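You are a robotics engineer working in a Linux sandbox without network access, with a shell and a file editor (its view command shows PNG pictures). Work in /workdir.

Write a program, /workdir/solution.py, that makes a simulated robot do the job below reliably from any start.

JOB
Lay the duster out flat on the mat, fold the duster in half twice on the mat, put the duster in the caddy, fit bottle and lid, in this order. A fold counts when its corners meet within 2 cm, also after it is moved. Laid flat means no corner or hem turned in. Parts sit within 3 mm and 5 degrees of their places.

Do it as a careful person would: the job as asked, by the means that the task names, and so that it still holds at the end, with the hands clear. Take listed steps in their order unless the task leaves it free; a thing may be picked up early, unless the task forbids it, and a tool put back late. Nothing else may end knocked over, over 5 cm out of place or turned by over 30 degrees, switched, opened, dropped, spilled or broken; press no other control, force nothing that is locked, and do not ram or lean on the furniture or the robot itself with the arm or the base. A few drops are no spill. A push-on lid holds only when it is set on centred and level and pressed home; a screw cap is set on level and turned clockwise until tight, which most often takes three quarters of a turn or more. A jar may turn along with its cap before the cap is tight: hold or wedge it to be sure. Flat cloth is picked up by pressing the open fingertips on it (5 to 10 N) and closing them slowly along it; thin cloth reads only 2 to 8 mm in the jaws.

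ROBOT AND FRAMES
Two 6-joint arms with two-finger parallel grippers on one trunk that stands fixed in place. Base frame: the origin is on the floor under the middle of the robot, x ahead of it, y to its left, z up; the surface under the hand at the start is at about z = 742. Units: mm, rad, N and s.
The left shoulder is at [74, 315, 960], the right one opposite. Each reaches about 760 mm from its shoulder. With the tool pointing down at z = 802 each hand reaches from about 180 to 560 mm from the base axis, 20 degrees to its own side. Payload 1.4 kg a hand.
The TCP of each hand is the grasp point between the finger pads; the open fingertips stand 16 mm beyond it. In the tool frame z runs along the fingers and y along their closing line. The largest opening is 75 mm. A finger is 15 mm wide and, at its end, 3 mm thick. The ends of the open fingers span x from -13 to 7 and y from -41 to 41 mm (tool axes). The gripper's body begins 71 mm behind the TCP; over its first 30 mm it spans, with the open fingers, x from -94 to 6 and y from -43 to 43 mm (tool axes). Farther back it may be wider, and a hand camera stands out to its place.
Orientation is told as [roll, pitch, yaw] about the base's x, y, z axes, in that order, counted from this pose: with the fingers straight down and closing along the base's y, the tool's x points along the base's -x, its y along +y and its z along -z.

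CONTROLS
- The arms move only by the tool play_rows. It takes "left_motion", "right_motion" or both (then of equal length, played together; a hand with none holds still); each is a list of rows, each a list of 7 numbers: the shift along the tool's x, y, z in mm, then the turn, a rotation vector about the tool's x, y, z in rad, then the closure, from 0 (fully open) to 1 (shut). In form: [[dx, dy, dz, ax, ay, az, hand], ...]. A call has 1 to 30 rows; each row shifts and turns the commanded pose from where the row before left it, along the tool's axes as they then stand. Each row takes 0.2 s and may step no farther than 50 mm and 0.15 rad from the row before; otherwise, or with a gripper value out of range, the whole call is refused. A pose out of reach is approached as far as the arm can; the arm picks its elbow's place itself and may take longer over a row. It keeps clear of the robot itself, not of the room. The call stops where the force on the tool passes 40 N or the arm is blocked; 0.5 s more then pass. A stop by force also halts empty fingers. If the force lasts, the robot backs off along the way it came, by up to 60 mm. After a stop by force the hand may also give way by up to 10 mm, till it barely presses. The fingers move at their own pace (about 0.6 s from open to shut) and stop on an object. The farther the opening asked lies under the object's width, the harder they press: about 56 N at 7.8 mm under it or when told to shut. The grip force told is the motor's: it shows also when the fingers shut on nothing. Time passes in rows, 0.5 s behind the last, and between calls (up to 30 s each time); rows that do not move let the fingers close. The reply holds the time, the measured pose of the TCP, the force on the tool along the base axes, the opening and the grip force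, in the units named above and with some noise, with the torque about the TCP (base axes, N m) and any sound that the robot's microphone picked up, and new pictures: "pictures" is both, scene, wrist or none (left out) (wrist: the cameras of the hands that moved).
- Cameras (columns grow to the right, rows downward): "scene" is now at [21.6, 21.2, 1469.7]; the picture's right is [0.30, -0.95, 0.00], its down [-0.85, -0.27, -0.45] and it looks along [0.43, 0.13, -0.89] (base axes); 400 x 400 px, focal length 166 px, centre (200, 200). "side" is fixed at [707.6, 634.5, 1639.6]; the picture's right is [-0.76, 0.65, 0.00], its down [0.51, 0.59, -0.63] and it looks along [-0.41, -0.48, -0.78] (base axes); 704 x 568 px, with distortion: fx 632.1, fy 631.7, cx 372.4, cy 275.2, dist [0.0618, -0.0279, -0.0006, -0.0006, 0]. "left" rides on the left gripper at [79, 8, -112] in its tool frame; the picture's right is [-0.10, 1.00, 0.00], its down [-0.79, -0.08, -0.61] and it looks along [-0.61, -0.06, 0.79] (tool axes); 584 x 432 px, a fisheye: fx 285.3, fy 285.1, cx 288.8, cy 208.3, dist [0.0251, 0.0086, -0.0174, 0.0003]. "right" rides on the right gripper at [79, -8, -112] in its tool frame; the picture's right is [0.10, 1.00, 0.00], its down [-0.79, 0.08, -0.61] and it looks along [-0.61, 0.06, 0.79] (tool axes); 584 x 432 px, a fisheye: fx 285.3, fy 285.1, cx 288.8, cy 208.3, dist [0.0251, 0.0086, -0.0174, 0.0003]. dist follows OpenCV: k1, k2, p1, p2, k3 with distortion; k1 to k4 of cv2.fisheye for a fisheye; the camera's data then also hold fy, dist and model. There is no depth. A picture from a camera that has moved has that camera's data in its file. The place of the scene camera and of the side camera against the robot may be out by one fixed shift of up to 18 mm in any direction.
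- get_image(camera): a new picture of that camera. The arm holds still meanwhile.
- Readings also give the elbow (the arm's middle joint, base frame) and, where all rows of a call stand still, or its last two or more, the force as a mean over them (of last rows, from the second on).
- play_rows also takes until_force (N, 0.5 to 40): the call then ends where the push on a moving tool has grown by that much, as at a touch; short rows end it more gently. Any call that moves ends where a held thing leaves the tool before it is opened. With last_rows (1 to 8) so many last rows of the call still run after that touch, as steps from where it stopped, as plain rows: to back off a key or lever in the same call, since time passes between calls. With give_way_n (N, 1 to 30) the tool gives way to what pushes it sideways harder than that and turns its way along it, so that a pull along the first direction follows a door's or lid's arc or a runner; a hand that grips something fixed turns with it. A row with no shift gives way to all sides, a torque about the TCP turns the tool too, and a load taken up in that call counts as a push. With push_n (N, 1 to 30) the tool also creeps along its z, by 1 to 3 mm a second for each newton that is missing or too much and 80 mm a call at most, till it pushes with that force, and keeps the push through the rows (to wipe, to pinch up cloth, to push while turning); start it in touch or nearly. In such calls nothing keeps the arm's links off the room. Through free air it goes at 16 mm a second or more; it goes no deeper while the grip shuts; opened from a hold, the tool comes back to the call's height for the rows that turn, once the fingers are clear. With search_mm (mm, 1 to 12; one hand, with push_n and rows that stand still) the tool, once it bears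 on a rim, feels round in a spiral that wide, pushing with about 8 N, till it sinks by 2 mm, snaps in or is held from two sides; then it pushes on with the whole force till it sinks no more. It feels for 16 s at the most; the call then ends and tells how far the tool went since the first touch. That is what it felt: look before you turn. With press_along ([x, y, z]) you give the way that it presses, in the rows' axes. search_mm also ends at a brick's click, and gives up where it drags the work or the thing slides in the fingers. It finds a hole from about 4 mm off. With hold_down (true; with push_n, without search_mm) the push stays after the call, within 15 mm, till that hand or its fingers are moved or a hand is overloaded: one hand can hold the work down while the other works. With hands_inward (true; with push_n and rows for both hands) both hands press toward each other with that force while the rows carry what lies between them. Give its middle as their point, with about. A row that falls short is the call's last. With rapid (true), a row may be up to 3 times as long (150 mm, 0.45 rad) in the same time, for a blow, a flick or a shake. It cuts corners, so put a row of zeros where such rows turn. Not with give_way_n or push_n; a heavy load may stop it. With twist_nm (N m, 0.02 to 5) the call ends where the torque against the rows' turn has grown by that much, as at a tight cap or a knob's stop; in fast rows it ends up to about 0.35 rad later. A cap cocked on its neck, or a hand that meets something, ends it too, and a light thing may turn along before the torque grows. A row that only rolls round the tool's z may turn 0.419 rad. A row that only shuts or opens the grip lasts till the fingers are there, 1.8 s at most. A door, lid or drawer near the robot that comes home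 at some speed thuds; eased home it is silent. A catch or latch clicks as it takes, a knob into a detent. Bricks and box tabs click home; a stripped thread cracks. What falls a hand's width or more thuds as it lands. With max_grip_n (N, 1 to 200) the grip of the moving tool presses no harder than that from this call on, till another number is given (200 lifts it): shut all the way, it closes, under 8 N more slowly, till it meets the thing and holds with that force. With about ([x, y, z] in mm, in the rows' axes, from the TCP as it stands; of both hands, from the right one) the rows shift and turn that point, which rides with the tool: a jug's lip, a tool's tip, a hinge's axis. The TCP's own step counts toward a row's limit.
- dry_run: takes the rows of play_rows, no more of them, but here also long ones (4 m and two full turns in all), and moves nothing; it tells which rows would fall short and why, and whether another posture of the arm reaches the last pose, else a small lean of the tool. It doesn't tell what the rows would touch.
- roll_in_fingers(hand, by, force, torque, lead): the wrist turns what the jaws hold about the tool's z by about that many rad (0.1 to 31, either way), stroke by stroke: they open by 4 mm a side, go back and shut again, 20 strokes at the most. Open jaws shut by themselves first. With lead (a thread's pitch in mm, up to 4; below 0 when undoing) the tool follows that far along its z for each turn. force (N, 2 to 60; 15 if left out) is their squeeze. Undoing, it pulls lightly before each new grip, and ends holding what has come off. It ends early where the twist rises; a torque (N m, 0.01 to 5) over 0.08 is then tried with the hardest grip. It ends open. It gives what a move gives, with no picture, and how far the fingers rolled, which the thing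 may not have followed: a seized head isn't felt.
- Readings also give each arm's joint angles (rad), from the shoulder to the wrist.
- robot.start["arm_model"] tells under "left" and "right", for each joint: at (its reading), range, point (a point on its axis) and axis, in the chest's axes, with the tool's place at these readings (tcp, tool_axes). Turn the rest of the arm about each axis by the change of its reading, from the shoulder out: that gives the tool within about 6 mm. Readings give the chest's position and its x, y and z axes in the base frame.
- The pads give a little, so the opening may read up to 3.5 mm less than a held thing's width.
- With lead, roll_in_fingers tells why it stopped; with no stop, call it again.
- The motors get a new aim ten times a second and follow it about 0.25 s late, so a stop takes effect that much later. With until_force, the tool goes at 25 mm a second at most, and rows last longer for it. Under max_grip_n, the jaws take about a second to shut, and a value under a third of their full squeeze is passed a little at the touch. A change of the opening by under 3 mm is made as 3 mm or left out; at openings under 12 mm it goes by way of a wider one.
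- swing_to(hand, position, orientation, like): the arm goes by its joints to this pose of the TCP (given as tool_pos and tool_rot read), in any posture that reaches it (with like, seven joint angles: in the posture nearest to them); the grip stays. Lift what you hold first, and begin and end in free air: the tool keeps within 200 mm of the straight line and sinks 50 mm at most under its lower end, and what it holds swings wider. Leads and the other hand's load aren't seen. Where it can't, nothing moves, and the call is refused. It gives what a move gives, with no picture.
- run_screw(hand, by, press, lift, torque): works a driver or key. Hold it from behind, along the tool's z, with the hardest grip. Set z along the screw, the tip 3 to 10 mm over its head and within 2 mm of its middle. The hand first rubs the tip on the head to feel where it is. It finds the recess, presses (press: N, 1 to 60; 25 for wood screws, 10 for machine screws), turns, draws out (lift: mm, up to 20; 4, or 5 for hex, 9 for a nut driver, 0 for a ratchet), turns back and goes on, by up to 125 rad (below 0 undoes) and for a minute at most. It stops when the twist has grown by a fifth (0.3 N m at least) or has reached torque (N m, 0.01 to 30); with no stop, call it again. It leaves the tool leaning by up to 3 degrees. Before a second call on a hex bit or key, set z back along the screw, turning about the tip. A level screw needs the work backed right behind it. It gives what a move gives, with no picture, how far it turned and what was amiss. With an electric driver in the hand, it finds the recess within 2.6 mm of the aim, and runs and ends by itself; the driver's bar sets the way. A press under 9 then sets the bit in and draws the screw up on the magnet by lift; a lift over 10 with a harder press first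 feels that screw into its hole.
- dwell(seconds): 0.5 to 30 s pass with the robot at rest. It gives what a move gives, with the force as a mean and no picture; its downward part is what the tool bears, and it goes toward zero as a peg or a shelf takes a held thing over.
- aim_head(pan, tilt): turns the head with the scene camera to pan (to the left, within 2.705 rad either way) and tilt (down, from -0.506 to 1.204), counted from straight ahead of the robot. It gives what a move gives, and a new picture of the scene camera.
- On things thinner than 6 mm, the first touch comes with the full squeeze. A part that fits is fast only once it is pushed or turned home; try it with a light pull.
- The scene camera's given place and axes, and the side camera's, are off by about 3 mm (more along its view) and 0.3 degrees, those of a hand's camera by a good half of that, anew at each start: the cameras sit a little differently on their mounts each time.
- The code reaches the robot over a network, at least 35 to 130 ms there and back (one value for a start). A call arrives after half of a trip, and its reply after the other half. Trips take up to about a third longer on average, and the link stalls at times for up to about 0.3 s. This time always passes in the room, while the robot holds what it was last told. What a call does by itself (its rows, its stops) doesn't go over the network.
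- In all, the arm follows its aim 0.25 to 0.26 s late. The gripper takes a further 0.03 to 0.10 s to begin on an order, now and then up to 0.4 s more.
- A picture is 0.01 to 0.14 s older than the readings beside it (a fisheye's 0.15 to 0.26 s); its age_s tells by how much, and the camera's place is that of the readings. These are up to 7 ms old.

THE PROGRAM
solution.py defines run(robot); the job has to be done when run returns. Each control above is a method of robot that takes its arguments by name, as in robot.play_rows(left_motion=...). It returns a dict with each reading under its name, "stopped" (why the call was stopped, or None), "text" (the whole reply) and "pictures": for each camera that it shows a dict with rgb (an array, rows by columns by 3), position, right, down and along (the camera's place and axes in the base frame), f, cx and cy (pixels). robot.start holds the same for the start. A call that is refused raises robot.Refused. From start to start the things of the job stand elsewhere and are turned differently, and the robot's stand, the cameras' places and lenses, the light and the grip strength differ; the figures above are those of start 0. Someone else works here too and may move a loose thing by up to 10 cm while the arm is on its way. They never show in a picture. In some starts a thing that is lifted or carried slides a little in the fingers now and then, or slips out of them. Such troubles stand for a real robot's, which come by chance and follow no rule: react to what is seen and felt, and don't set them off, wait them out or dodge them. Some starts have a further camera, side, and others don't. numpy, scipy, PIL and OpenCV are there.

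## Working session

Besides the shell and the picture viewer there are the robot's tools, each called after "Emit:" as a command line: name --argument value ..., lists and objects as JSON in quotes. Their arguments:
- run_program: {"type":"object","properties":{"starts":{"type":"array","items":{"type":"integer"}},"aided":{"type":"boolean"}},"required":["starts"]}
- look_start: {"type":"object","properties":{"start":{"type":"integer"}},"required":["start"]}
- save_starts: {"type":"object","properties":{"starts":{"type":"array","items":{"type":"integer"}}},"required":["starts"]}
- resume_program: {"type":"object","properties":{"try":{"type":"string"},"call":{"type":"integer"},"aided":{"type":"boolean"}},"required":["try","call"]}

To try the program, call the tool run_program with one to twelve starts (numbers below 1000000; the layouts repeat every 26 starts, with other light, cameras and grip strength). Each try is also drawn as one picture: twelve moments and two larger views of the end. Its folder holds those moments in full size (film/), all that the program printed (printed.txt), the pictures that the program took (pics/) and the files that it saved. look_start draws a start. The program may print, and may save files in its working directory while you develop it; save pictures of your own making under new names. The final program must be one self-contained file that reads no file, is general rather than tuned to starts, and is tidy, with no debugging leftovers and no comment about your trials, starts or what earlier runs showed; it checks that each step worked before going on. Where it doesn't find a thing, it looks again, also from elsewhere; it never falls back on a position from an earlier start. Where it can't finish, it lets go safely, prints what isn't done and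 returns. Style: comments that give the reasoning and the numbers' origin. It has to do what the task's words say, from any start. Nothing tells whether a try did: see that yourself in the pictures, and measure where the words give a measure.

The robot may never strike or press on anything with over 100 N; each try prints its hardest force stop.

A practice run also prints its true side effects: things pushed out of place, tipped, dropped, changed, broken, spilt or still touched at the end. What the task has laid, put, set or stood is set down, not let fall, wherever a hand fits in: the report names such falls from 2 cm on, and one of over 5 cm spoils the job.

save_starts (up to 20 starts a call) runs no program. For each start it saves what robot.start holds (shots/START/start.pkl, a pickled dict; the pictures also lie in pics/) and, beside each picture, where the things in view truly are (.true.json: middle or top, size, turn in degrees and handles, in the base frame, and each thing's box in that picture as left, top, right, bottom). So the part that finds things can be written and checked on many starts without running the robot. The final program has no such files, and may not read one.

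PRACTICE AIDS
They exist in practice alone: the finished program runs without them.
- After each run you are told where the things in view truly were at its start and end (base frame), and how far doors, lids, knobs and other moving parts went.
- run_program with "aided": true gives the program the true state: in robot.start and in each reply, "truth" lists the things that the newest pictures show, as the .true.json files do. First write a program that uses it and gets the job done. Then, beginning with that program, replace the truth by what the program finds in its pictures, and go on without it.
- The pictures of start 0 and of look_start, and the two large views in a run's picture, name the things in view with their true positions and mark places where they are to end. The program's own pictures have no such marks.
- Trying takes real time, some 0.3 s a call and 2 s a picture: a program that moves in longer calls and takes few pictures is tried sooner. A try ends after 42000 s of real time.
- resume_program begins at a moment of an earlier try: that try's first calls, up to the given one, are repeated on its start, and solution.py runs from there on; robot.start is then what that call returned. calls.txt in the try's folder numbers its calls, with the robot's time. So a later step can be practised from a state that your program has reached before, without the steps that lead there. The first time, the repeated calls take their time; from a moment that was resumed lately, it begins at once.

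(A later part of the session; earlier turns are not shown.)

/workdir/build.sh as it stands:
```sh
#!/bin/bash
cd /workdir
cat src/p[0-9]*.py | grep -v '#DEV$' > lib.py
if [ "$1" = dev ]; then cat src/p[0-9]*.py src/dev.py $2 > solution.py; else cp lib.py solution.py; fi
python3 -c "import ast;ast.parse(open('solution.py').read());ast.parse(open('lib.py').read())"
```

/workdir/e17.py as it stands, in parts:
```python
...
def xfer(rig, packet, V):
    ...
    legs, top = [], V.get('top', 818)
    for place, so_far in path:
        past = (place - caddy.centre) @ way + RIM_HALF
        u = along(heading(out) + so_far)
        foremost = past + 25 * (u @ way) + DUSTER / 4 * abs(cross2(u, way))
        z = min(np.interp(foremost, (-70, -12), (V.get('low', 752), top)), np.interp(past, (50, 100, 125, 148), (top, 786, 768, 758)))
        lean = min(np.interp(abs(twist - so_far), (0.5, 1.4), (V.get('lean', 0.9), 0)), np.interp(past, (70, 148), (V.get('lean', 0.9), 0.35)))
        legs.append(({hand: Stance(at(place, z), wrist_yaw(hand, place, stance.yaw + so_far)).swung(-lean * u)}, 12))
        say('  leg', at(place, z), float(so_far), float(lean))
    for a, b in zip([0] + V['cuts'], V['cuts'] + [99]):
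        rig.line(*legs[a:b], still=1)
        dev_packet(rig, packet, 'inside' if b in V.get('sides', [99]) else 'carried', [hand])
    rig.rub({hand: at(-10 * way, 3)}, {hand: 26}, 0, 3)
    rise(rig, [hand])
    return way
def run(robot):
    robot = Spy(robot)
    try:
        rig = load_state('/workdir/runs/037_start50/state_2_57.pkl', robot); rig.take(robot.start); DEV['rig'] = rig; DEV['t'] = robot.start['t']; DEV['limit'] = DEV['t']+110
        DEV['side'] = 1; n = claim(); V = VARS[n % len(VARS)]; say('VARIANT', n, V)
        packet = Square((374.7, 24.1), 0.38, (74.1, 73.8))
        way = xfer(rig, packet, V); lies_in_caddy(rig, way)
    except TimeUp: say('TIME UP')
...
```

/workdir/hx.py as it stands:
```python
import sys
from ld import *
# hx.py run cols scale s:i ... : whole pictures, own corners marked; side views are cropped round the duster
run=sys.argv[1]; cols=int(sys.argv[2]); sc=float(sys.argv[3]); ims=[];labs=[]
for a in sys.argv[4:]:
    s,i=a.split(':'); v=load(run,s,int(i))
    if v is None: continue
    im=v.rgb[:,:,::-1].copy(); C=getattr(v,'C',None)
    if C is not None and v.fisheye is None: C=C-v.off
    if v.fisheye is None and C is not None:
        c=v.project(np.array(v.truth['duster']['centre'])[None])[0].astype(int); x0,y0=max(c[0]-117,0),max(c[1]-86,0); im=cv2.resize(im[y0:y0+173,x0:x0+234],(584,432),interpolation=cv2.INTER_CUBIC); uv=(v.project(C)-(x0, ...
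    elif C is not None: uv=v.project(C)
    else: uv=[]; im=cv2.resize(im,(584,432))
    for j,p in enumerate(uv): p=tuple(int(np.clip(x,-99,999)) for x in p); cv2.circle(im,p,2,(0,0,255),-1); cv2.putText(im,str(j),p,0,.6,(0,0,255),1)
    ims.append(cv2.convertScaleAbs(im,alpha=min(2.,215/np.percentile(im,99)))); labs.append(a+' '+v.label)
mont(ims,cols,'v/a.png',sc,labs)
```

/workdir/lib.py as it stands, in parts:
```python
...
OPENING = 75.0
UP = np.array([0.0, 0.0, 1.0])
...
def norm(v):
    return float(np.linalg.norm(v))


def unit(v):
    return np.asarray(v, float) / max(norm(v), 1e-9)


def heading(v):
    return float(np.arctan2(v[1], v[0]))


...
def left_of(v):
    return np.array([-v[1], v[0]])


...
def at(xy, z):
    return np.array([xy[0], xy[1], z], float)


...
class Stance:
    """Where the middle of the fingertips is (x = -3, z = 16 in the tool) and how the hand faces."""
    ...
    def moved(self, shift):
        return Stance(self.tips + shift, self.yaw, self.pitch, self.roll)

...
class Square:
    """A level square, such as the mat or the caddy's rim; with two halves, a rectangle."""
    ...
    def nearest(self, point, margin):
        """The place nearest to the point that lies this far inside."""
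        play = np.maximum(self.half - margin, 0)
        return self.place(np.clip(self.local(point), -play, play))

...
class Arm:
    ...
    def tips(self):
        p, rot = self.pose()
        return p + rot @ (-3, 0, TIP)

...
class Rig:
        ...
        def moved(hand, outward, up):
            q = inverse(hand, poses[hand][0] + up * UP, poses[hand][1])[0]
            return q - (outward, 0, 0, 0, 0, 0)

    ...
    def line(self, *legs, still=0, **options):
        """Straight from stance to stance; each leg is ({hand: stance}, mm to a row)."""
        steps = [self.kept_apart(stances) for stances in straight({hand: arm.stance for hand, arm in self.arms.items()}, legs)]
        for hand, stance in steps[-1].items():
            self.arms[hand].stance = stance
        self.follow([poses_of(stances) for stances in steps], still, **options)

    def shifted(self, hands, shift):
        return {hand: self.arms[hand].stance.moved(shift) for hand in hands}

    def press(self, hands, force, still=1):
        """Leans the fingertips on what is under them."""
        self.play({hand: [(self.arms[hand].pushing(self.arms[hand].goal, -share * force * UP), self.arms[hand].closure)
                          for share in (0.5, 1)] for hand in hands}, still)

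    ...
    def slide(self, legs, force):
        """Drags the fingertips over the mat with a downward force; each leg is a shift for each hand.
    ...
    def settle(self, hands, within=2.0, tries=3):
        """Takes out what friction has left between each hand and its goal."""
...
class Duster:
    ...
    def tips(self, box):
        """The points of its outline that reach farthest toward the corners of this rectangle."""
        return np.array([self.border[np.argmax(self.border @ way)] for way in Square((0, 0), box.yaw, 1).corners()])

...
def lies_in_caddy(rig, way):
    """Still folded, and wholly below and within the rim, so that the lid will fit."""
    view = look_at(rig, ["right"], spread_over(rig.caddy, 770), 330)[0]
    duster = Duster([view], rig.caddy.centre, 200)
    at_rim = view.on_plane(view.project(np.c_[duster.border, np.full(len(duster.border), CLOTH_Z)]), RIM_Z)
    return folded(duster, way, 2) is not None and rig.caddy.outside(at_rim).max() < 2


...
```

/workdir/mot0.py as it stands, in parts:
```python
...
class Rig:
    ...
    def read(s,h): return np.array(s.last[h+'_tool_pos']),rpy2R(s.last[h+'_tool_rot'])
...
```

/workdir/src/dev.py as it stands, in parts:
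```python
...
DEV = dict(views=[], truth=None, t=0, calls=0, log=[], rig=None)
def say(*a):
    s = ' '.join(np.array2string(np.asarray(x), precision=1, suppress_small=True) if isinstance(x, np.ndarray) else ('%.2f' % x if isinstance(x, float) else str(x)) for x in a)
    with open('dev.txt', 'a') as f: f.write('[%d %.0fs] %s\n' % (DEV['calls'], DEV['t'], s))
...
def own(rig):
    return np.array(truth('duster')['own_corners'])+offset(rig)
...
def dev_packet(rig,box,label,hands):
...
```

View /workdir/v/a.png

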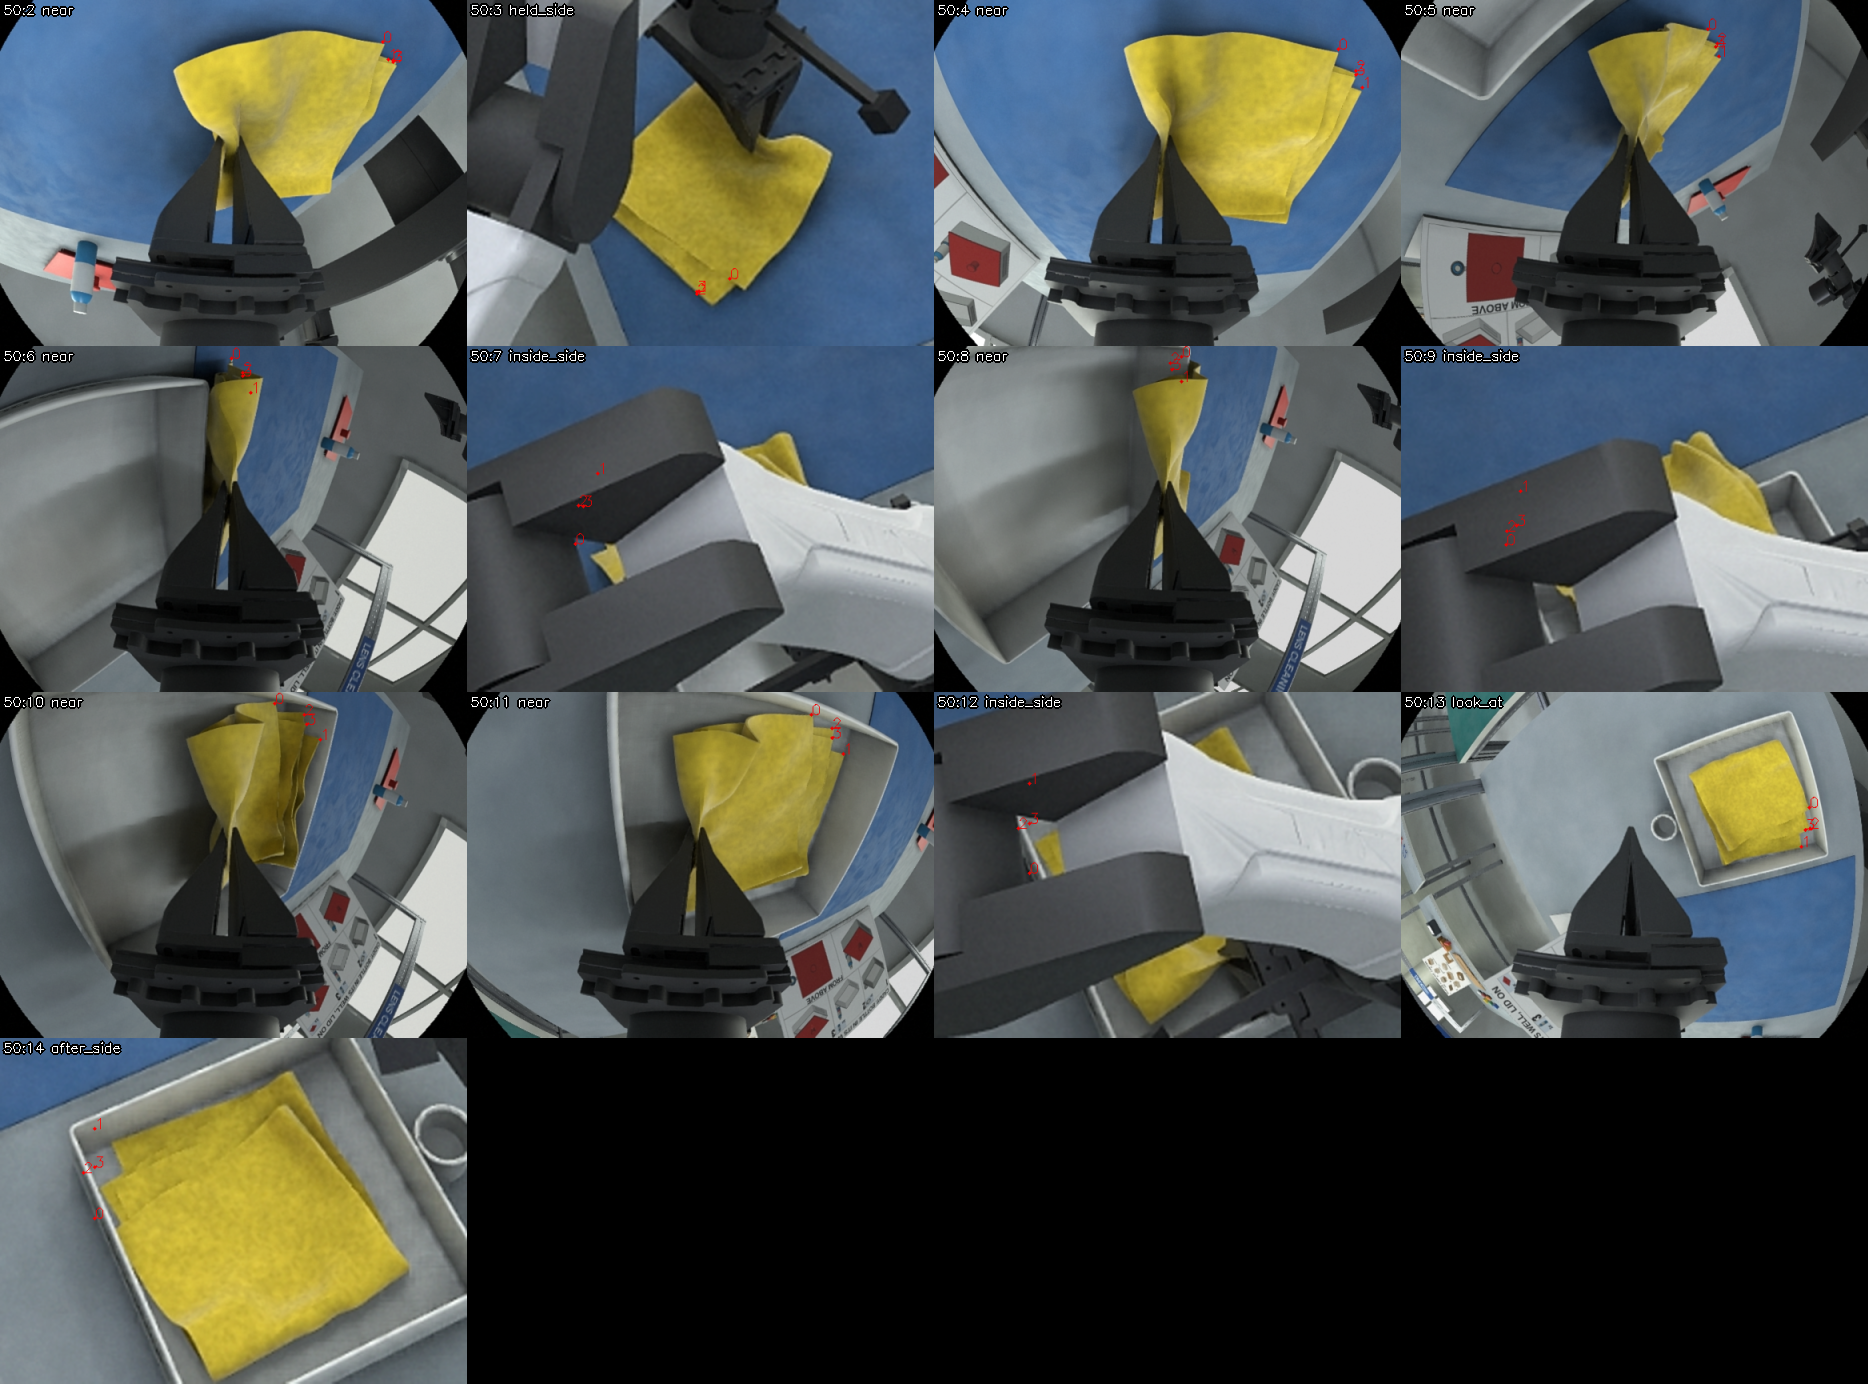

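```bash
cd /workdir; for r in 024 025; do echo == $r; tail -32 runs/${r}_start45/dev.txt | cut -c1-230; done; ls runs/024_start45/views | wc -l
```

```text
== 024
[18 274s] view 8 near left 0 [0. 0. 0. 0. 0. 0.] [[225, -68, 743], [418, 74, 753], [403, 84, 756], [229, -66, 746]] 0.36
[18 274s]   tips left [412.9  74.7 819.4] w 56.30
[18 274s] AT above moving [2, 1] [[67, -43, 14], [59, -27, 11]] static [[292, 1, 4], [297, 1, 1]] A [[101, 52, 103]] B [[65, -30, 77]] w 2.20 56.30 max 239.82
[21 277s] view 9 near left 0 [0. 0. 0. 0. 0. 0.] [[225, -68, 743], [418, 74, 753], [403, 84, 756], [229, -66, 746]] 0.36
[21 277s]   tips left [418.9  42.7 767.8] w 56.30
[21 277s] AT astride moving [2, 1] [[67, -43, 14], [59, -27, 11]] static [[292, 1, 4], [297, 1, 1]] A [[101, 52, 103]] B [[76, 0, 26]] w 2.20 56.30 max 239.82
[23 279s] view 10 tent left 0 [0. 0. 0. 0. 0. 0.] [[225, -68, 743], [418, 71, 750], [414, 84, 756], [229, -66, 746]] 0.35
[23 279s]   tips left [421.   42.  768.9] w 2.50
[24 279s] view 11 tent_side   [[225, -68, 743], [418, 71, 750], [414, 84, 756], [229, -66, 746]] 0.35
[24 279s] AT shut moving [2, 1] [[57, -37, 14], [60, -24, 8]] static [[292, 1, 4], [297, 1, 1]] A [[101, 51, 103]] B [[74, 2, 27]] w 2.20 2.50 max 242.89
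[26 282s] view 12 tent left 0 [0. 0. 0. 0. 0. 0.] [[225, -68, 743], [398, 24, 822], [394, 33, 829], [229, -65, 746]] 0.35
[26 282s]   tips left [415.2  -6.1 834. ] w 2.50
[27 282s] view 13 tent_side   [[225, -68, 743], [398, 24, 822], [394, 33, 829], [229, -65, 746]] 0.35
[27 282s] AT up moving [2, 1] [[100, -3, 87], [101, 7, 80]] static [[292, 0, 4], [297, 1, 1]] A [[106, 116, 96]] B [[103, 41, 92]] w 2.20 2.50 max 214.84
[29 286s] view 14 tent left 0 [0. 0. 0. 0. 0. 0.] [[225, -68, 743], [294, -34, 798], [288, -26, 805], [229, -65, 746]] 0.26
[29 286s]   tips left [313.6 -62.3 810.4] w 2.50
[30 286s] view 15 tent_side   [[225, -68, 743], [294, -34, 798], [288, -26, 805], [229, -65, 746]] 0.26
[30 286s] AT over moving [2, 1] [[221, -5, 63], [220, 5, 56]] static [[292, 0, 4], [297, 1, 1]] A [[225, 113, 66]] B [[219, 39, 68]] w 2.20 2.50 max 97.86
[30 286s] END 276.42 35.52 off [-20.4  32.7  -8.9]
[33 290s] view 16 tent left 0 [0. 0. 0. 0. 0. 0.] [[225, -68, 743], [257, -66, 752], [250, -58, 758], [228, -65, 748]] 0.21
[33 290s]   tips left [274.9 -95.2 762.1] w 2.50
[34 290s] view 17 tent_side   [[225, -68, 743], [257, -66, 752], [250, -58, 758], [228, -65, 748]] 0.21
[34 290s] AT laid moving [2, 1] [[270, 4, 16], [268, 15, 10]] static [[293, -1, 6], [297, 1, 1]] A [[279, 123, 16]] B [[269, 48, 20]] w 2.20 2.50 max 33.30
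[36 296s] view 18 near left 0 [0. 0. 0. 0. 0. 0.] [[225, -68, 743], [252, -60, 749], [221, -71, 757], [228, -65, 748]] 0.22
[36 296s]   tips left [270.8 -86.6 754.8] w 24.40
[36 296s] AT open moving [2, 1] [[302, 1, 15], [270, 7, 7]] static [[293, -1, 6], [297, 1, 1]] A [[280, 126, 14]] B [[269, 39, 13]] w 24.10 24.40 max 33.85
[38 300s] view 19 tent left 0 [0. 0. 0. 0. 0. 0.] [[225, -68, 743], [251, -60, 750], [219, -64, 745], [228, -65, 747]] 0.27
[38 300s]   tips left [ 235.7 -101.2  832.9] w 24.40
[39 300s] view 20 tent right 0 [0. 0. 0. 0. 0. 0.] [[225, -68, 743], [251, -60, 750], [219, -64, 745], [228, -65, 747]] 0.27
[39 300s]   tips right [ 284.8 -187.4  837.4] w 24.10
[40 300s] view 21 tent_side   [[225, -68, 743], [251, -60, 750], [219, -64, 745], [228, -65, 747]] 0.27
[40 300s] AT free moving [2, 1] [[300, -6, 3], [270, 7, 8]] static [[293, -1, 5], [297, 1, 1]] A [[307, 133, 95]] B [[306, 34, 91]] w 24.10 24.40 max 32.63
== 025
[19 277s] view 6 near left 0 [0. 0. 0. 0. 0. 0.] [[240, -70, 743], [441, 78, 769], [435, 90, 769], [245, -67, 746]] 0.35
[19 277s]   tips left [435.7  78.8 825.6] w 56.30
[19 277s] AT above moving [2, 1] [[36, -32, 27], [37, -19, 27]] static [[279, 10, 4], [285, 10, 1]] A [[97, 50, 93]] B [[43, -23, 84]] w 3.40 56.30 max 253.58
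[22 280s] view 7 near left 0 [0. 0. 0. 0. 0. 0.] [[240, -70, 743], [440, 78, 769], [434, 90, 768], [245, -67, 746]] 0.35
[22 280s]   tips left [432.5  47.3 775.4] w 56.30
[22 280s] AT astride moving [2, 1] [[37, -33, 26], [38, -19, 27]] static [[279, 10, 4], [285, 10, 1]] A [[98, 50, 93]] B [[62, 3, 33]] w 3.40 56.30 max 252.71
[24 282s] view 8 tent left 0 [0. 0. 0. 0. 0. 0.] [[240, -70, 743], [440, 82, 771], [433, 88, 768], [245, -67, 746]] 0.35
[24 282s]   tips left [436.1  46.3 777.8] w 2.50
[25 282s] view 9 tent_side   [[240, -70, 743], [440, 82, 771], [433, 88, 768], [245, -67, 746]] 0.35
[25 282s] AT shut moving [2, 1] [[39, -31, 26], [36, -23, 29]] static [[279, 10, 4], [285, 10, 1]] A [[98, 50, 93]] B [[59, 6, 36]] w 3.40 2.50 max 252.76
[27 286s] view 10 tent left 0 [0. 0. 0. 0. 0. 0.] [[240, -70, 743], [391, 33, 841], [388, 38, 839], [245, -67, 746]] 0.33
[27 286s]   tips left [408.3  -0.5 832.4] w 2.50
[28 286s] view 11 tent_side   [[240, -70, 743], [391, 33, 841], [388, 38, 839], [245, -67, 746]] 0.33
[28 286s] AT up moving [2, 1] [[103, -10, 97], [103, -4, 99]] static [[279, 10, 4], [285, 10, 1]] A [[104, 113, 95]] B [[106, 33, 90]] w 3.40 2.50 max 207.40
[30 289s] view 12 tent left 0 [0. 0. 0. 0. 0. 0.] [[240, -70, 743], [291, -18, 813], [288, -14, 811], [245, -67, 746]] 0.27
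[30 289s]   tips left [313.  -50.2 803.4] w 2.50
[31 289s] view 13 tent_side   [[240, -70, 743], [291, -19, 813], [288, -14, 811], [245, -67, 746]] 0.27
[31 289s] AT over moving [2, 1] [[215, -15, 69], [215, -9, 71]] static [[279, 10, 4], [285, 10, 1]] A [[211, 109, 68]] B [[214, 28, 61]] w 3.40 2.50 max 100.51
[31 289s] END 263.97 46.79 off [-21.4  34.2   8.6]
[34 293s] view 14 tent left 0 [0. 0. 0. 0. 0. 0.] [[240, -70, 743], [263, -50, 770], [259, -46, 768], [245, -68, 747]] 0.24
[34 293s]   tips left [288.4 -80.2 759. ] w 2.50
[35 293s] view 15 tent_side   [[240, -70, 743], [263, -50, 770], [259, -46, 768], [245, -68, 747]] 0.24
[35 293s] AT laid moving [2, 1] [[256, -2, 26], [255, 4, 28]] static [[280, 10, 5], [285, 10, 1]] A [[237, 121, 37]] B [[250, 42, 17]] w 3.60 2.50 max 40.72
[37 295s] view 16 near left 0 [0. 0. 0. 0. 0. 0.] [[240, -70, 743], [243, -68, 765], [239, -63, 764], [243, -69, 746]] 0.25
[37 295s]   tips left [269.  -86.2 750.1] w 23.50
[37 295s] AT open moving [2, 1] [[282, 3, 22], [281, 9, 23]] static [[282, 10, 4], [285, 10, 1]] A [[235, 123, 38]] B [[270, 38, 8]] w 23.80 23.50 max 22.29
[39 298s] view 17 tent left 0 [0. 0. 0. 0. 0. 0.] [[240, -73, 743], [236, -80, 747], [231, -77, 744], [243, -75, 745]] 0.26
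[39 298s]   tips left [ 252.5 -100.6  828.2] w 23.50
[40 298s] view 18 tent right 0 [0. 0. 0. 0. 0. 0.] [[240, -73, 743], [236, -80, 747], [231, -77, 744], [243, -75, 745]] 0.26
[40 298s]   tips right [ 313.8 -176.4  839.8] w 23.50
[41 298s] view 19 tent_side   [[240, -73, 743], [236, -80, 747], [231, -77, 744], [243, -75, 745]] 0.26
[41 298s] AT free moving [2, 1] [[296, 11, 2], [293, 16, 5]] static [[285, 16, 3], [286, 12, 1]] A [[276, 138, 98]] B [[291, 42, 86]] w 23.50 23.50 max 12.21
44
```

```bash
cd /workdir; grep -l "carried\|inside" runs/*/dev.txt | tr '\n' ' '; echo; grep -n "corner\|carried" e13.py e12.py e14.py e11.py | head -20; for f in $(grep -l "carried" runs/0[12]*/dev.txt | tail -4); do echo $f; grep -h "carried\|inside\|FOLD" $f | cut -c1-200 | tail -8; done
```

```text
runs/011_start19/dev.txt runs/011_start21/dev.txt runs/011_start23/dev.txt runs/013_start28/dev.txt runs/014_start40/dev.txt runs/014_start46/dev.txt runs/014_start47/dev.txt runs/015_start50/dev.txt runs/033_start50/dev.txt runs/034_start50/dev.txt runs/036_start50/dev.txt runs/037_start50/dev.txt runs/038_start50/dev.txt runs/039_start50/dev.txt runs/040_start50/dev.txt runs/041_start50/dev.txt 
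e13.py:41:def corners_now(rig, label, way):
e13.py:67:        rig.line(({cl: st, op: g.over(50)}, 12), still=2); dev_look(rig, [op], 'tent'); corners_now(rig, 'tent %d %d' % (h, drag), out)
e13.py:71:    rig.rub({op: np.zeros(3)}, {op: 0.0}, 0, 6, still=2); dev_look(rig, [op], 'shut'); corners_now(rig, 'shut', out)
e13.py:84:    rig.line((rig.shifted(SIDE, at(42*d.way, 0)), 10), (rig.shifted(SIDE, at(46*d.way, 90)), 30), still=2); dev_look(rig, SIDE, 'tent'); corners_now(rig, 'free', d.way)
e13.py:93:    corners_now(rig, 'lifted', spot.out); st = rig.arms[hand].stance; high = V['high']
e13.py:96:    rig.line((over(-110, (785+high)/2), 16), (over(-45, high), 16), still=2); dev_look(rig, [], 'carried'); corners_now(rig, 'before', way)
e13.py:97:    rig.line((over(50, high), 16), still=2); dev_look(rig, [], 'carried'); corners_now(rig, 'rim', way)
e13.py:98:    rig.line((over(105, 800, .2), 14), (over(V['end'], 760, 0), 10), still=2); dev_look(rig, [hand], 'inside'); corners_now(rig, 'inside', way)
e13.py:100:    rig.line((over(V['end']+8, 785, 0), 8), (over(V['end']+8, 870, 0), 20)); lies_in_caddy(rig, way); corners_now(rig, 'end', way)
e12.py:41:def corners_now(rig, label, way):
e12.py:70:    rig.line(*d.lifting(), still=3); dev_look(rig, [], 'draped'); corners_now(rig, 'hang', d.way)
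e12.py:71:    rig.line(*d.laying(), still=2); dev_look(rig, SIDE, 'tent'); corners_now(rig, 'laid', d.way)
e12.py:83:    corners_now(rig, 'lifted', spot.out); st = rig.arms[hand].stance; high = V['high']
e12.py:86:    rig.line((over(-110, (785+high)/2), 16), (over(-45, high), 16), still=2); dev_look(rig, [], 'carried'); corners_now(rig, 'before', way)
e12.py:87:    rig.line((over(50, high), 16), still=2); dev_look(rig, [], 'carried'); corners_now(rig, 'rim', way)
e12.py:88:    rig.line((over(105, 800, .2), 14), (over(V['end'], 760, 0), 10), still=2); dev_look(rig, [hand], 'inside'); corners_now(rig, 'inside', way)
e12.py:90:    rig.line((over(V['end']+8, 785, 0), 8), (over(V['end']+8, 870, 0), 20)); lies_in_caddy(rig, way); corners_now(rig, 'end', way)
e12.py:106:            duster, packet = look_fold(rig, d.centre, d.way, 110); corners_now(rig, 'packet', d.way); save_state(rig, '2_%d' % DEV['calls'])
e11.py:44:def corners_now(rig, label, way):
e11.py:64:    rig.line(*d.lifting(), still=3); dev_look(rig, [], 'draped'); corners_now(rig, 'hang', d.way)
runs/014_start40/dev.txt
[236 496s] FOLD size [143.9 286.5] at [439.2 -10.1] yaw 2.06 stray -9.23 5.88 spread 0.47 gaps [294.8   2.2 290.7   6.7 296.5 288.9] top 759.00 open 0.50
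[287 576s] FOLD size [159.3 140.4] at [384.8  -8.8] yaw -2.80 stray -17.81 6.77 spread 0.25 gaps [25.6 50.4 24.9 38.2 30.5 45. ] top 776.00 open 0.26
[301 602s] view 71 carried_side   [[452, -77, 747], [425, -88, 743], [469, -118, 745], [447, -139, 745]] 0.22
[303 604s] view 72 carried_side   [[436, -148, 745], [409, -168, 743], [453, -211, 744], [443, -207, 766]] 0.22
[305 607s] view 73 inside right 0 [0. 0. 0. 0. 0. 0.] [[444, -254, 790], [434, -251, 788], [438, -258, 754], [454, -293, 750]] 0.24
[306 607s] view 74 inside_side   [[444, -254, 790], [434, -251, 788], [438, -258, 754], [454, -293, 750]] 0.24
[310 614s] FOLD size [164.1 139.7] at [ 382.7 -323. ] yaw -1.43 stray -21.20 10.82 spread 0.26 gaps [10.6 34.8 39.6 56.8 36.6 60.1] top 790.00 open 0.24
runs/014_start46/dev.txt
[231 484s] FOLD size [146.  297.1] at [393.   99.6] yaw -1.02 stray -3.57 3.69 spread 0.50 gaps [294.3   5.7 297.1   2.4 295.7 295.7] top 751.00 open 0.52
[265 542s] FOLD size [152.9 148.7] at [394.5  24.5] yaw 3.81 stray -9.88 9.45 spread 0.26 gaps [13.2 12.7 31.6 27.8 19.1 36.6] top 766.00 open 0.28
[280 568s] view 68 carried_side   [[345, -6, 743], [340, -38, 747], [334, -12, 743], [349, 20, 743]] 0.19
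[282 570s] view 69 carried_side   [[338, -95, 743], [305, -137, 772], [328, -109, 746], [341, -73, 743]] 0.19
[284 574s] view 70 inside right 0 [0. 0. 0. 0. 0. 0.] [[316, -172, 747], [296, -211, 745], [304, -185, 746], [320, -156, 758]] 0.25
[285 574s] view 71 inside_side   [[316, -172, 747], [296, -211, 745], [304, -186, 746], [320, -156, 758]] 0.25
[289 580s] FOLD size [154.4 150.7] at [ 380.3 -230.5] yaw -1.61 stray -18.39 10.36 spread 0.27 gaps [42.5 26.3 34.9 19.5 17.1 60.3] top 784.00 open 0.27
runs/014_start47/dev.txt
[176 379s] FOLD size [138.9 296.7] at [387.6 103.1] yaw -0.98 stray -2.76 6.13 spread 0.48 gaps [296.5   3.2 293.    7.3 295.9 293.5] top 756.00 open 0.51
[226 456s] FOLD size [145.7 144.4] at [458.6  73.7] yaw 3.84 stray -10.03 7.25 spread 0.24 gaps [50.  30.2 14.6 40.9 29.2 18.1] top 773.00 open 0.25
[241 479s] view 62 carried_side   [[360, 58, 746], [333, 32, 743], [343, 63, 743], [334, 54, 746]] 0.20
[243 481s] view 63 carried_side   [[344, -36, 752], [319, -67, 747], [327, -25, 743], [319, -34, 747]] 0.21
[245 484s] view 64 inside right 0 [0. 0. 0. 0. 0. 0.] [[349, -117, 768], [327, -136, 745], [325, -108, 766], [319, -108, 772]] 0.24
[246 484s] view 65 inside_side   [[349, -117, 768], [327, -136, 745], [325, -108, 766], [319, -108, 772]] 0.24
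[250 493s] FOLD size [161.4 145. ] at [ 378.9 -182.4] yaw -1.59 stray -17.12 4.10 spread 0.27 gaps [37.1 35.1  8.5 31.6 25.7 39.7] top 774.00 open 0.25
runs/015_start50/dev.txt
[242 458s] FOLD size [151.5 293.9] at [449.5  52.9] yaw 2.07 stray -14.06 10.62 spread 0.51 gaps [281.5  67.3 281.7  35.4 310.  257.6] top 762.00 open 0.54
[326 632s] FOLD size [134.4 296.7] at [449.8  66.9] yaw 1.94 stray -5.52 2.71 spread 0.46 gaps [291.4   8.  293.9  12.8 298.8 286.5] top 763.00 open 0.50
[352 676s] FOLD size [150.6 147.9] at [407.5 -20.3] yaw 3.54 stray -12.54 4.97 spread 0.26 gaps [33.1 13.9 23.4 28.2 23.5 21.6] top 770.00 open 0.27
[378 718s] view 91 carried_side   [[378, -196, 840], [368, -177, 866], [367, -180, 844], [357, -165, 835]] 0.15
[380 721s] view 92 carried_side   [[447, -299, 841], [441, -277, 868], [441, -279, 847], [436, -262, 837]] 0.15
[382 724s] view 93 inside right 0 [0. 0. 0. 0. 0. 0.] [[497, -371, 769], [495, -349, 794], [495, -351, 773], [493, -333, 764]] 0.16
[383 724s] view 94 inside_side   [[497, -371, 769], [495, -349, 794], [495, -351, 773], [493, -333, 764]] 0.16
[387 732s] FOLD size [127.  136.4] at [ 474.6 -265.7] yaw 4.19 stray -19.15 13.25 spread 0.19 gaps [33.8 10.3 24.6 38.  34.  34. ] top 794.00 open 0.19
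```

```bash
cd /workdir; python3 - <<'EOF'
s=open('e17.py').read()
s=s[:s.index('VARS=')]+"VARS=[dict(cuts=[4,11,14], sides=[99], bite=40), dict(cuts=[4,11,14], sides=[99], bite=42, side=-28)]\n"
s=s.replace("        say('  leg', at(place, z), float(so_far), float(lean))\n","")
open('e17.py','w').write(s)
EOF
rm -rf q; mkdir q; ./build.sh dev e17.py
```

```text
(no output)
```

Emit:
resume_program --try "037_start50" --call 183 --aided true

```text
start 50: the program ran to its end; ended at 423 s after 29 calls; force stops 0; side effects: none; picture: runs/042_start50/film.png
truly, at the start (base frame, mm): duster middle [447.0, 56.0, 769.0], its own corners [[445.0, 64.0, 746.0], [468.0, -24.0, 743.0], [445.0, 114.0, 778.0], [463.0, 168.0, 743.0]], 19% lying open; mat top [480.0, 50.0, 742.0], turned -90.0 degrees; caddy top [440.0, -295.0, 744.0], turned -90.0 degrees; polish bottle middle [493.0, 309.0, 792.0], turned 132.0 degrees; caddy lid middle [482.0, 474.0, 760.0], turned 161.0 degrees; caddy middle [464.0, -295.0, 767.0], turned -90.0 degrees
truly, at the end (base frame, mm): duster middle [419.0, -282.0, 749.0], its own corners [[346.0, -264.0, 781.0], [347.0, -213.0, 745.0], [346.0, -212.0, 751.0], [347.0, -211.0, 753.0]], 28% lying open; mat top [480.0, 50.0, 742.0], turned -90.0 degrees; caddy top [440.0, -295.0, 744.0], turned -90.0 degrees; polish bottle middle [493.0, 309.0, 792.0], turned 132.0 degrees; caddy lid middle [482.0, 474.0, 760.0], turned 161.0 degrees; caddy middle [464.0, -295.0, 767.0], turned -90.0 degrees
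```

Emit:
resume_program --try "037_start50" --call 183 --aided true

```text
start 50: the program ran to its end; ended at 423 s after 29 calls; force stops 0; side effects: none; picture: runs/043_start50/film.png
truly, at the start (base frame, mm): duster middle [447.0, 56.0, 769.0], its own corners [[445.0, 64.0, 746.0], [468.0, -24.0, 743.0], [445.0, 114.0, 778.0], [463.0, 168.0, 743.0]], 19% lying open; mat top [480.0, 50.0, 742.0], turned -90.0 degrees; caddy top [440.0, -295.0, 744.0], turned -90.0 degrees; polish bottle middle [493.0, 309.0, 792.0], turned 132.0 degrees; caddy lid middle [482.0, 474.0, 760.0], turned 161.0 degrees; caddy middle [464.0, -295.0, 767.0], turned -90.0 degrees
truly, at the end (base frame, mm): duster middle [448.0, -276.0, 749.0], its own corners [[355.0, -252.0, 750.0], [375.0, -204.0, 745.0], [374.0, -203.0, 750.0], [381.0, -201.0, 754.0]], 28% lying open; mat top [480.0, 50.0, 742.0], turned -90.0 degrees; caddy top [440.0, -296.0, 744.0], turned -90.0 degrees; polish bottle middle [493.0, 309.0, 792.0], turned 132.0 degrees; caddy lid middle [482.0, 474.0, 760.0], turned 161.0 degrees; caddy middle [464.0, -296.0, 767.0], turned -90.0 degrees
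```

```bash
cd /workdir; for r in 042 043; do grep -h "PK \|VARIANT\|FOLD\|lifted\|STOP\|leg" runs/${r}_start50/dev.txt | cut -c1-200; done; python3 hx.py 042 4 0.8 $(for i in 2 3 4 5 6 7 9 10; do echo 50:$i; done); cp v/a.png v/b.png; python3 hx.py 043 4 0.8 $(for i in 2 3 4 5 6 7 9 10; do echo 50:$i; done); python3 -c "
import cv2,numpy as np; cv2.imwrite('v/a.png',np.vstack([cv2.imread('v/b.png'),cv2.imread('v/a.png')]))"
```

```text
[0 379s] VARIANT 0 {'cuts': [4, 11, 14], 'sides': [99], 'bite': 40}
[2 382s] PK before (short,inward,z) [[-1, -2, 3], [-1, 0, 5], [15, -5, 13]] at [336.2 -70.3 748.2] max 20.64 head 0.38 tips [425.4   4.5 913.9] w 0.00
[9 394s] STOPPED stopped in row 5 (right hand): the held thing left the tool; the commanded pose is now the measured one | 
[11 397s] lifted [2.1]
[13 397s] PK held (short,inward,z) [[-1, -2, 4], [-1, -1, 5], [47, -25, 4]] at [344.5 -72.3 746.2] max 54.24 head 0.38 tips [416.4  45.4 757. ] w 2.10
[15 401s] PK carried (short,inward,z) [[-2, -1, 4], [-2, 0, 5], [45, -30, 0]] at [364.5 -63.6 745.2] max 56.20 head -0.16 tips [499.1  -8.7 753.6] w 2.10
[17 408s] PK carried (short,inward,z) [[-4, -1, 3], [-5, -1, 5], [54, -35, 0]] at [348.2 -86.3 745. ] max 68.28 head -1.58 tips [ 411.  -189.9  813.1] w 2.10
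[19 410s] PK carried (short,inward,z) [[-3, -1, 2], [-4, 0, 2], [40, -35, 32]] at [ 340.7 -149.3  752. ] max 64.29 head -1.32 tips [ 435.9 -240.8  821.6] w 2.10
[22 413s] PK inside (short,inward,z) [[-2, 0, 7], [-3, 1, 8], [50, -5, 35]] at [ 345.7 -224.3  757.5] max 61.03 head -1.46 tips [ 436.7 -341.6  760. ] w 2.10
[29 423s] PK after (short,inward,z) [[-1, -1, 6], [-2, 0, 8], [51, -6, 36]] at [ 346.  -225.1  757.5] max 62.43 head -1.48 tips [ 526.5 -321.9  964.3] w 0.00
[29 423s] FOLD size [160.  159.5] at [ 419.3 -281.4] yaw -1.48 stray -12.24 7.48 spread 0.29 gaps [62.4  6.2  2.4 59.9 60.   8.2] top 781.00 open 0.28
[0 379s] VARIANT 1 {'cuts': [4, 11, 14], 'sides': [99], 'bite': 42, 'side': -28}
[2 382s] PK before (short,inward,z) [[-1, -2, 3], [-1, 0, 5], [15, -5, 13]] at [336.2 -70.3 748.2] max 20.64 head 0.38 tips [425.4   4.5 913.9] w 0.00
[9 394s] STOPPED stopped in row 5 (right hand): the held thing left the tool; the commanded pose is now the measured one | 
[11 397s] lifted [1.8]
[13 397s] PK held (short,inward,z) [[-1, -2, 3], [0, 0, 5], [30, -20, 8]] at [328.2 -72.6 747. ] max 36.78 head 0.38 tips [419.6  13.1 750.7] w 1.80
[15 400s] PK carried (short,inward,z) [[-1, -3, 3], [-1, 0, 5], [47, -16, 7]] at [360.2 -71.6 746.8] max 50.49 head -0.38 tips [504.3 -46.3 748.9] w 1.80
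[17 407s] PK carried (short,inward,z) [[-2, -1, 3], [-2, 2, 5], [44, -20, 6]] at [ 361.2 -109.3  746.5] max 51.32 head -1.70 tips [ 410.6 -220.8  813. ] w 1.80
[19 409s] PK carried (short,inward,z) [[-2, -2, 1], [-5, 4, 2], [29, -18, 41]] at [ 370.7 -156.8  754. ] max 56.45 head -1.52 tips [ 441.9 -261.8  810.4] w 1.80
[22 413s] PK inside (short,inward,z) [[-1, -1, 5], [-3, 6, 9], [51, -15, 3]] at [ 370.  -215.6  749.2] max 58.91 head -1.65 tips [ 436.  -344.7  755. ] w 1.80
[29 422s] PK after (short,inward,z) [[-1, -1, 5], [-3, 6, 9], [46, -23, 5]] at [ 370.7 -215.1  749.8] max 57.38 head -1.50 tips [ 526.1 -322.   963. ] w 0.00
[29 422s] FOLD size [159.9 155.8] at [ 449.9 -274.7] yaw -1.50 stray -10.72 15.11 spread 0.29 gaps [52.2  5.2  8.3 57.4 52.6 11.2] top 766.00 open 0.28
```

View /workdir/v/a.png

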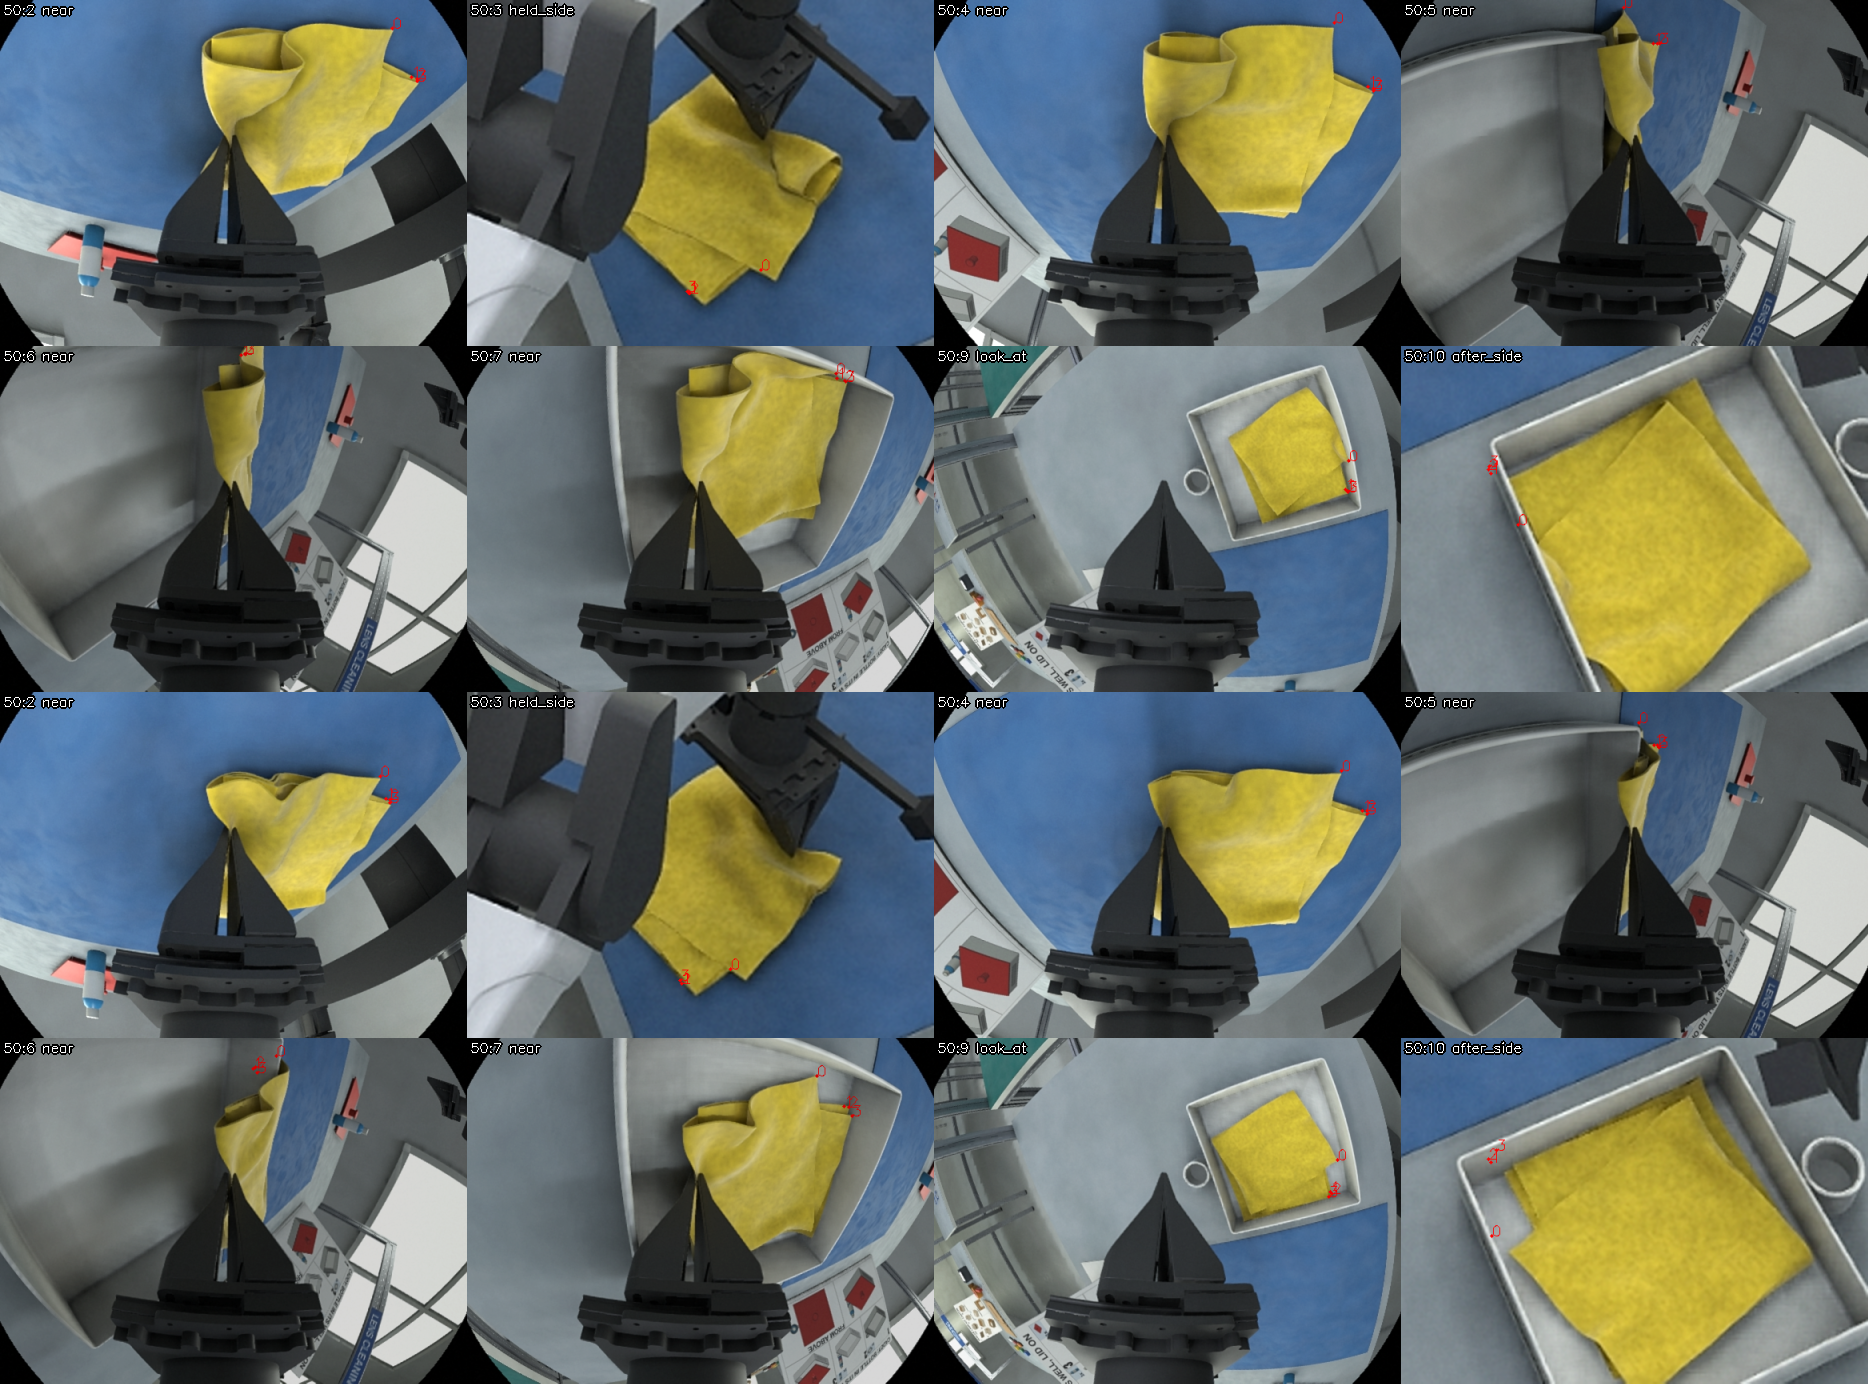

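```bash
cd /workdir; python3 - <<'EOF'
s=open('e17.py').read()
s=s.replace("def run(robot):",'''def nudge(rig, way, V):
    hand = 'right'
    for k in range(V.get('rounds', 3)):
        c = own(rig)[DEV['order']]; top, low = c[3, :2], c[:3, :2].mean(0)
        diag = unit(way + left_of(way)); move = (low + 6 * way - top)
        if norm(move) < 5: break
        start = top + V.get('inset', 42) * diag; move = move * (208 - V.get('inset', 42)) / 208
        start = rig.caddy.nearest(start, 30)
        st = Stance(at(start, 744 + 8), heading(way) + np.pi / 2)
        rig.arms[hand].closure = 1 - V.get('w', 0) / OPENING
        rig.line(({hand: st.moved(70 * UP)}, 30), ({hand: st.moved(22 * UP)}, 15), still=1); rig.settle([hand], tries=1)
        rig.line(({hand: st}, 8)); rig.press([hand], V.get('f', 2.5))
        say('PRESSED', rig.arms[hand].tips(), 'aim', st.tips, 'move', move, 'F', rig.arms[hand].force)
        dev_packet(rig, DEV['box'], 'after', [hand])
        rig.slide([{hand: move}], V.get('f', 2.5))
        say('SLID', rig.arms[hand].tips(), 'F', rig.arms[hand].force)
        dev_packet(rig, DEV['box'], 'after', [hand])
        rig.line((rig.shifted([hand], 15 * UP), 8), (rig.shifted([hand], 70 * UP), 30), still=2)
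        dev_packet(rig, DEV['box'], 'after', [hand])
def run(robot):''')
s=s.replace("way = xfer(rig, packet, V); lies_in_caddy(rig, way)","way = xfer(rig, packet, V); DEV['box'] = Square(rig.caddy.centre, heading(way), 74); DEV['looks'] = 1; dev_packet(rig, DEV['box'], 'after', ['right']); nudge(rig, way, V)")
s=s.replace("        dev_packet(rig, packet, 'inside' if b","        if b == 99: dev_packet(rig, packet, 'inside' if b")
s=s[:s.index('VARS=')]+"VARS=[dict(cuts=[], sides=[], bite=40, side=-24, rounds=2)]\n"
open('e17.py','w').write(s)
EOF
rm -rf q; mkdir q; ./build.sh dev e17.py; grep -n "def nearest" -A5 src/p01*.py
```

```text
(no output)
```

Emit:
resume_program --try "037_start50" --call 183 --aided true

```text
start 50: the program ran to its end; ended at 434 s after 44 calls; force stops 0; side effects: none; picture: runs/044_start50/film.png
truly, at the start (base frame, mm): duster middle [447.0, 56.0, 769.0], its own corners [[445.0, 64.0, 746.0], [468.0, -24.0, 743.0], [445.0, 114.0, 778.0], [463.0, 168.0, 743.0]], 19% lying open; mat top [480.0, 50.0, 742.0], turned -90.0 degrees; caddy top [440.0, -295.0, 744.0], turned -90.0 degrees; polish bottle middle [493.0, 309.0, 792.0], turned 132.0 degrees; caddy lid middle [482.0, 474.0, 760.0], turned 161.0 degrees; caddy middle [464.0, -295.0, 767.0], turned -90.0 degrees
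truly, at the end (base frame, mm): duster middle [459.0, -272.0, 749.0], its own corners [[391.0, -210.0, 750.0], [389.0, -201.0, 745.0], [388.0, -201.0, 748.0], [412.0, -201.0, 748.0]], 26% lying open; mat top [480.0, 50.0, 742.0], turned -90.0 degrees; caddy top [440.0, -296.0, 744.0], turned -90.0 degrees; polish bottle middle [493.0, 309.0, 792.0], turned 132.0 degrees; caddy lid middle [482.0, 474.0, 760.0], turned 161.0 degrees; caddy middle [465.0, -296.0, 767.0], turned -90.0 degrees
```

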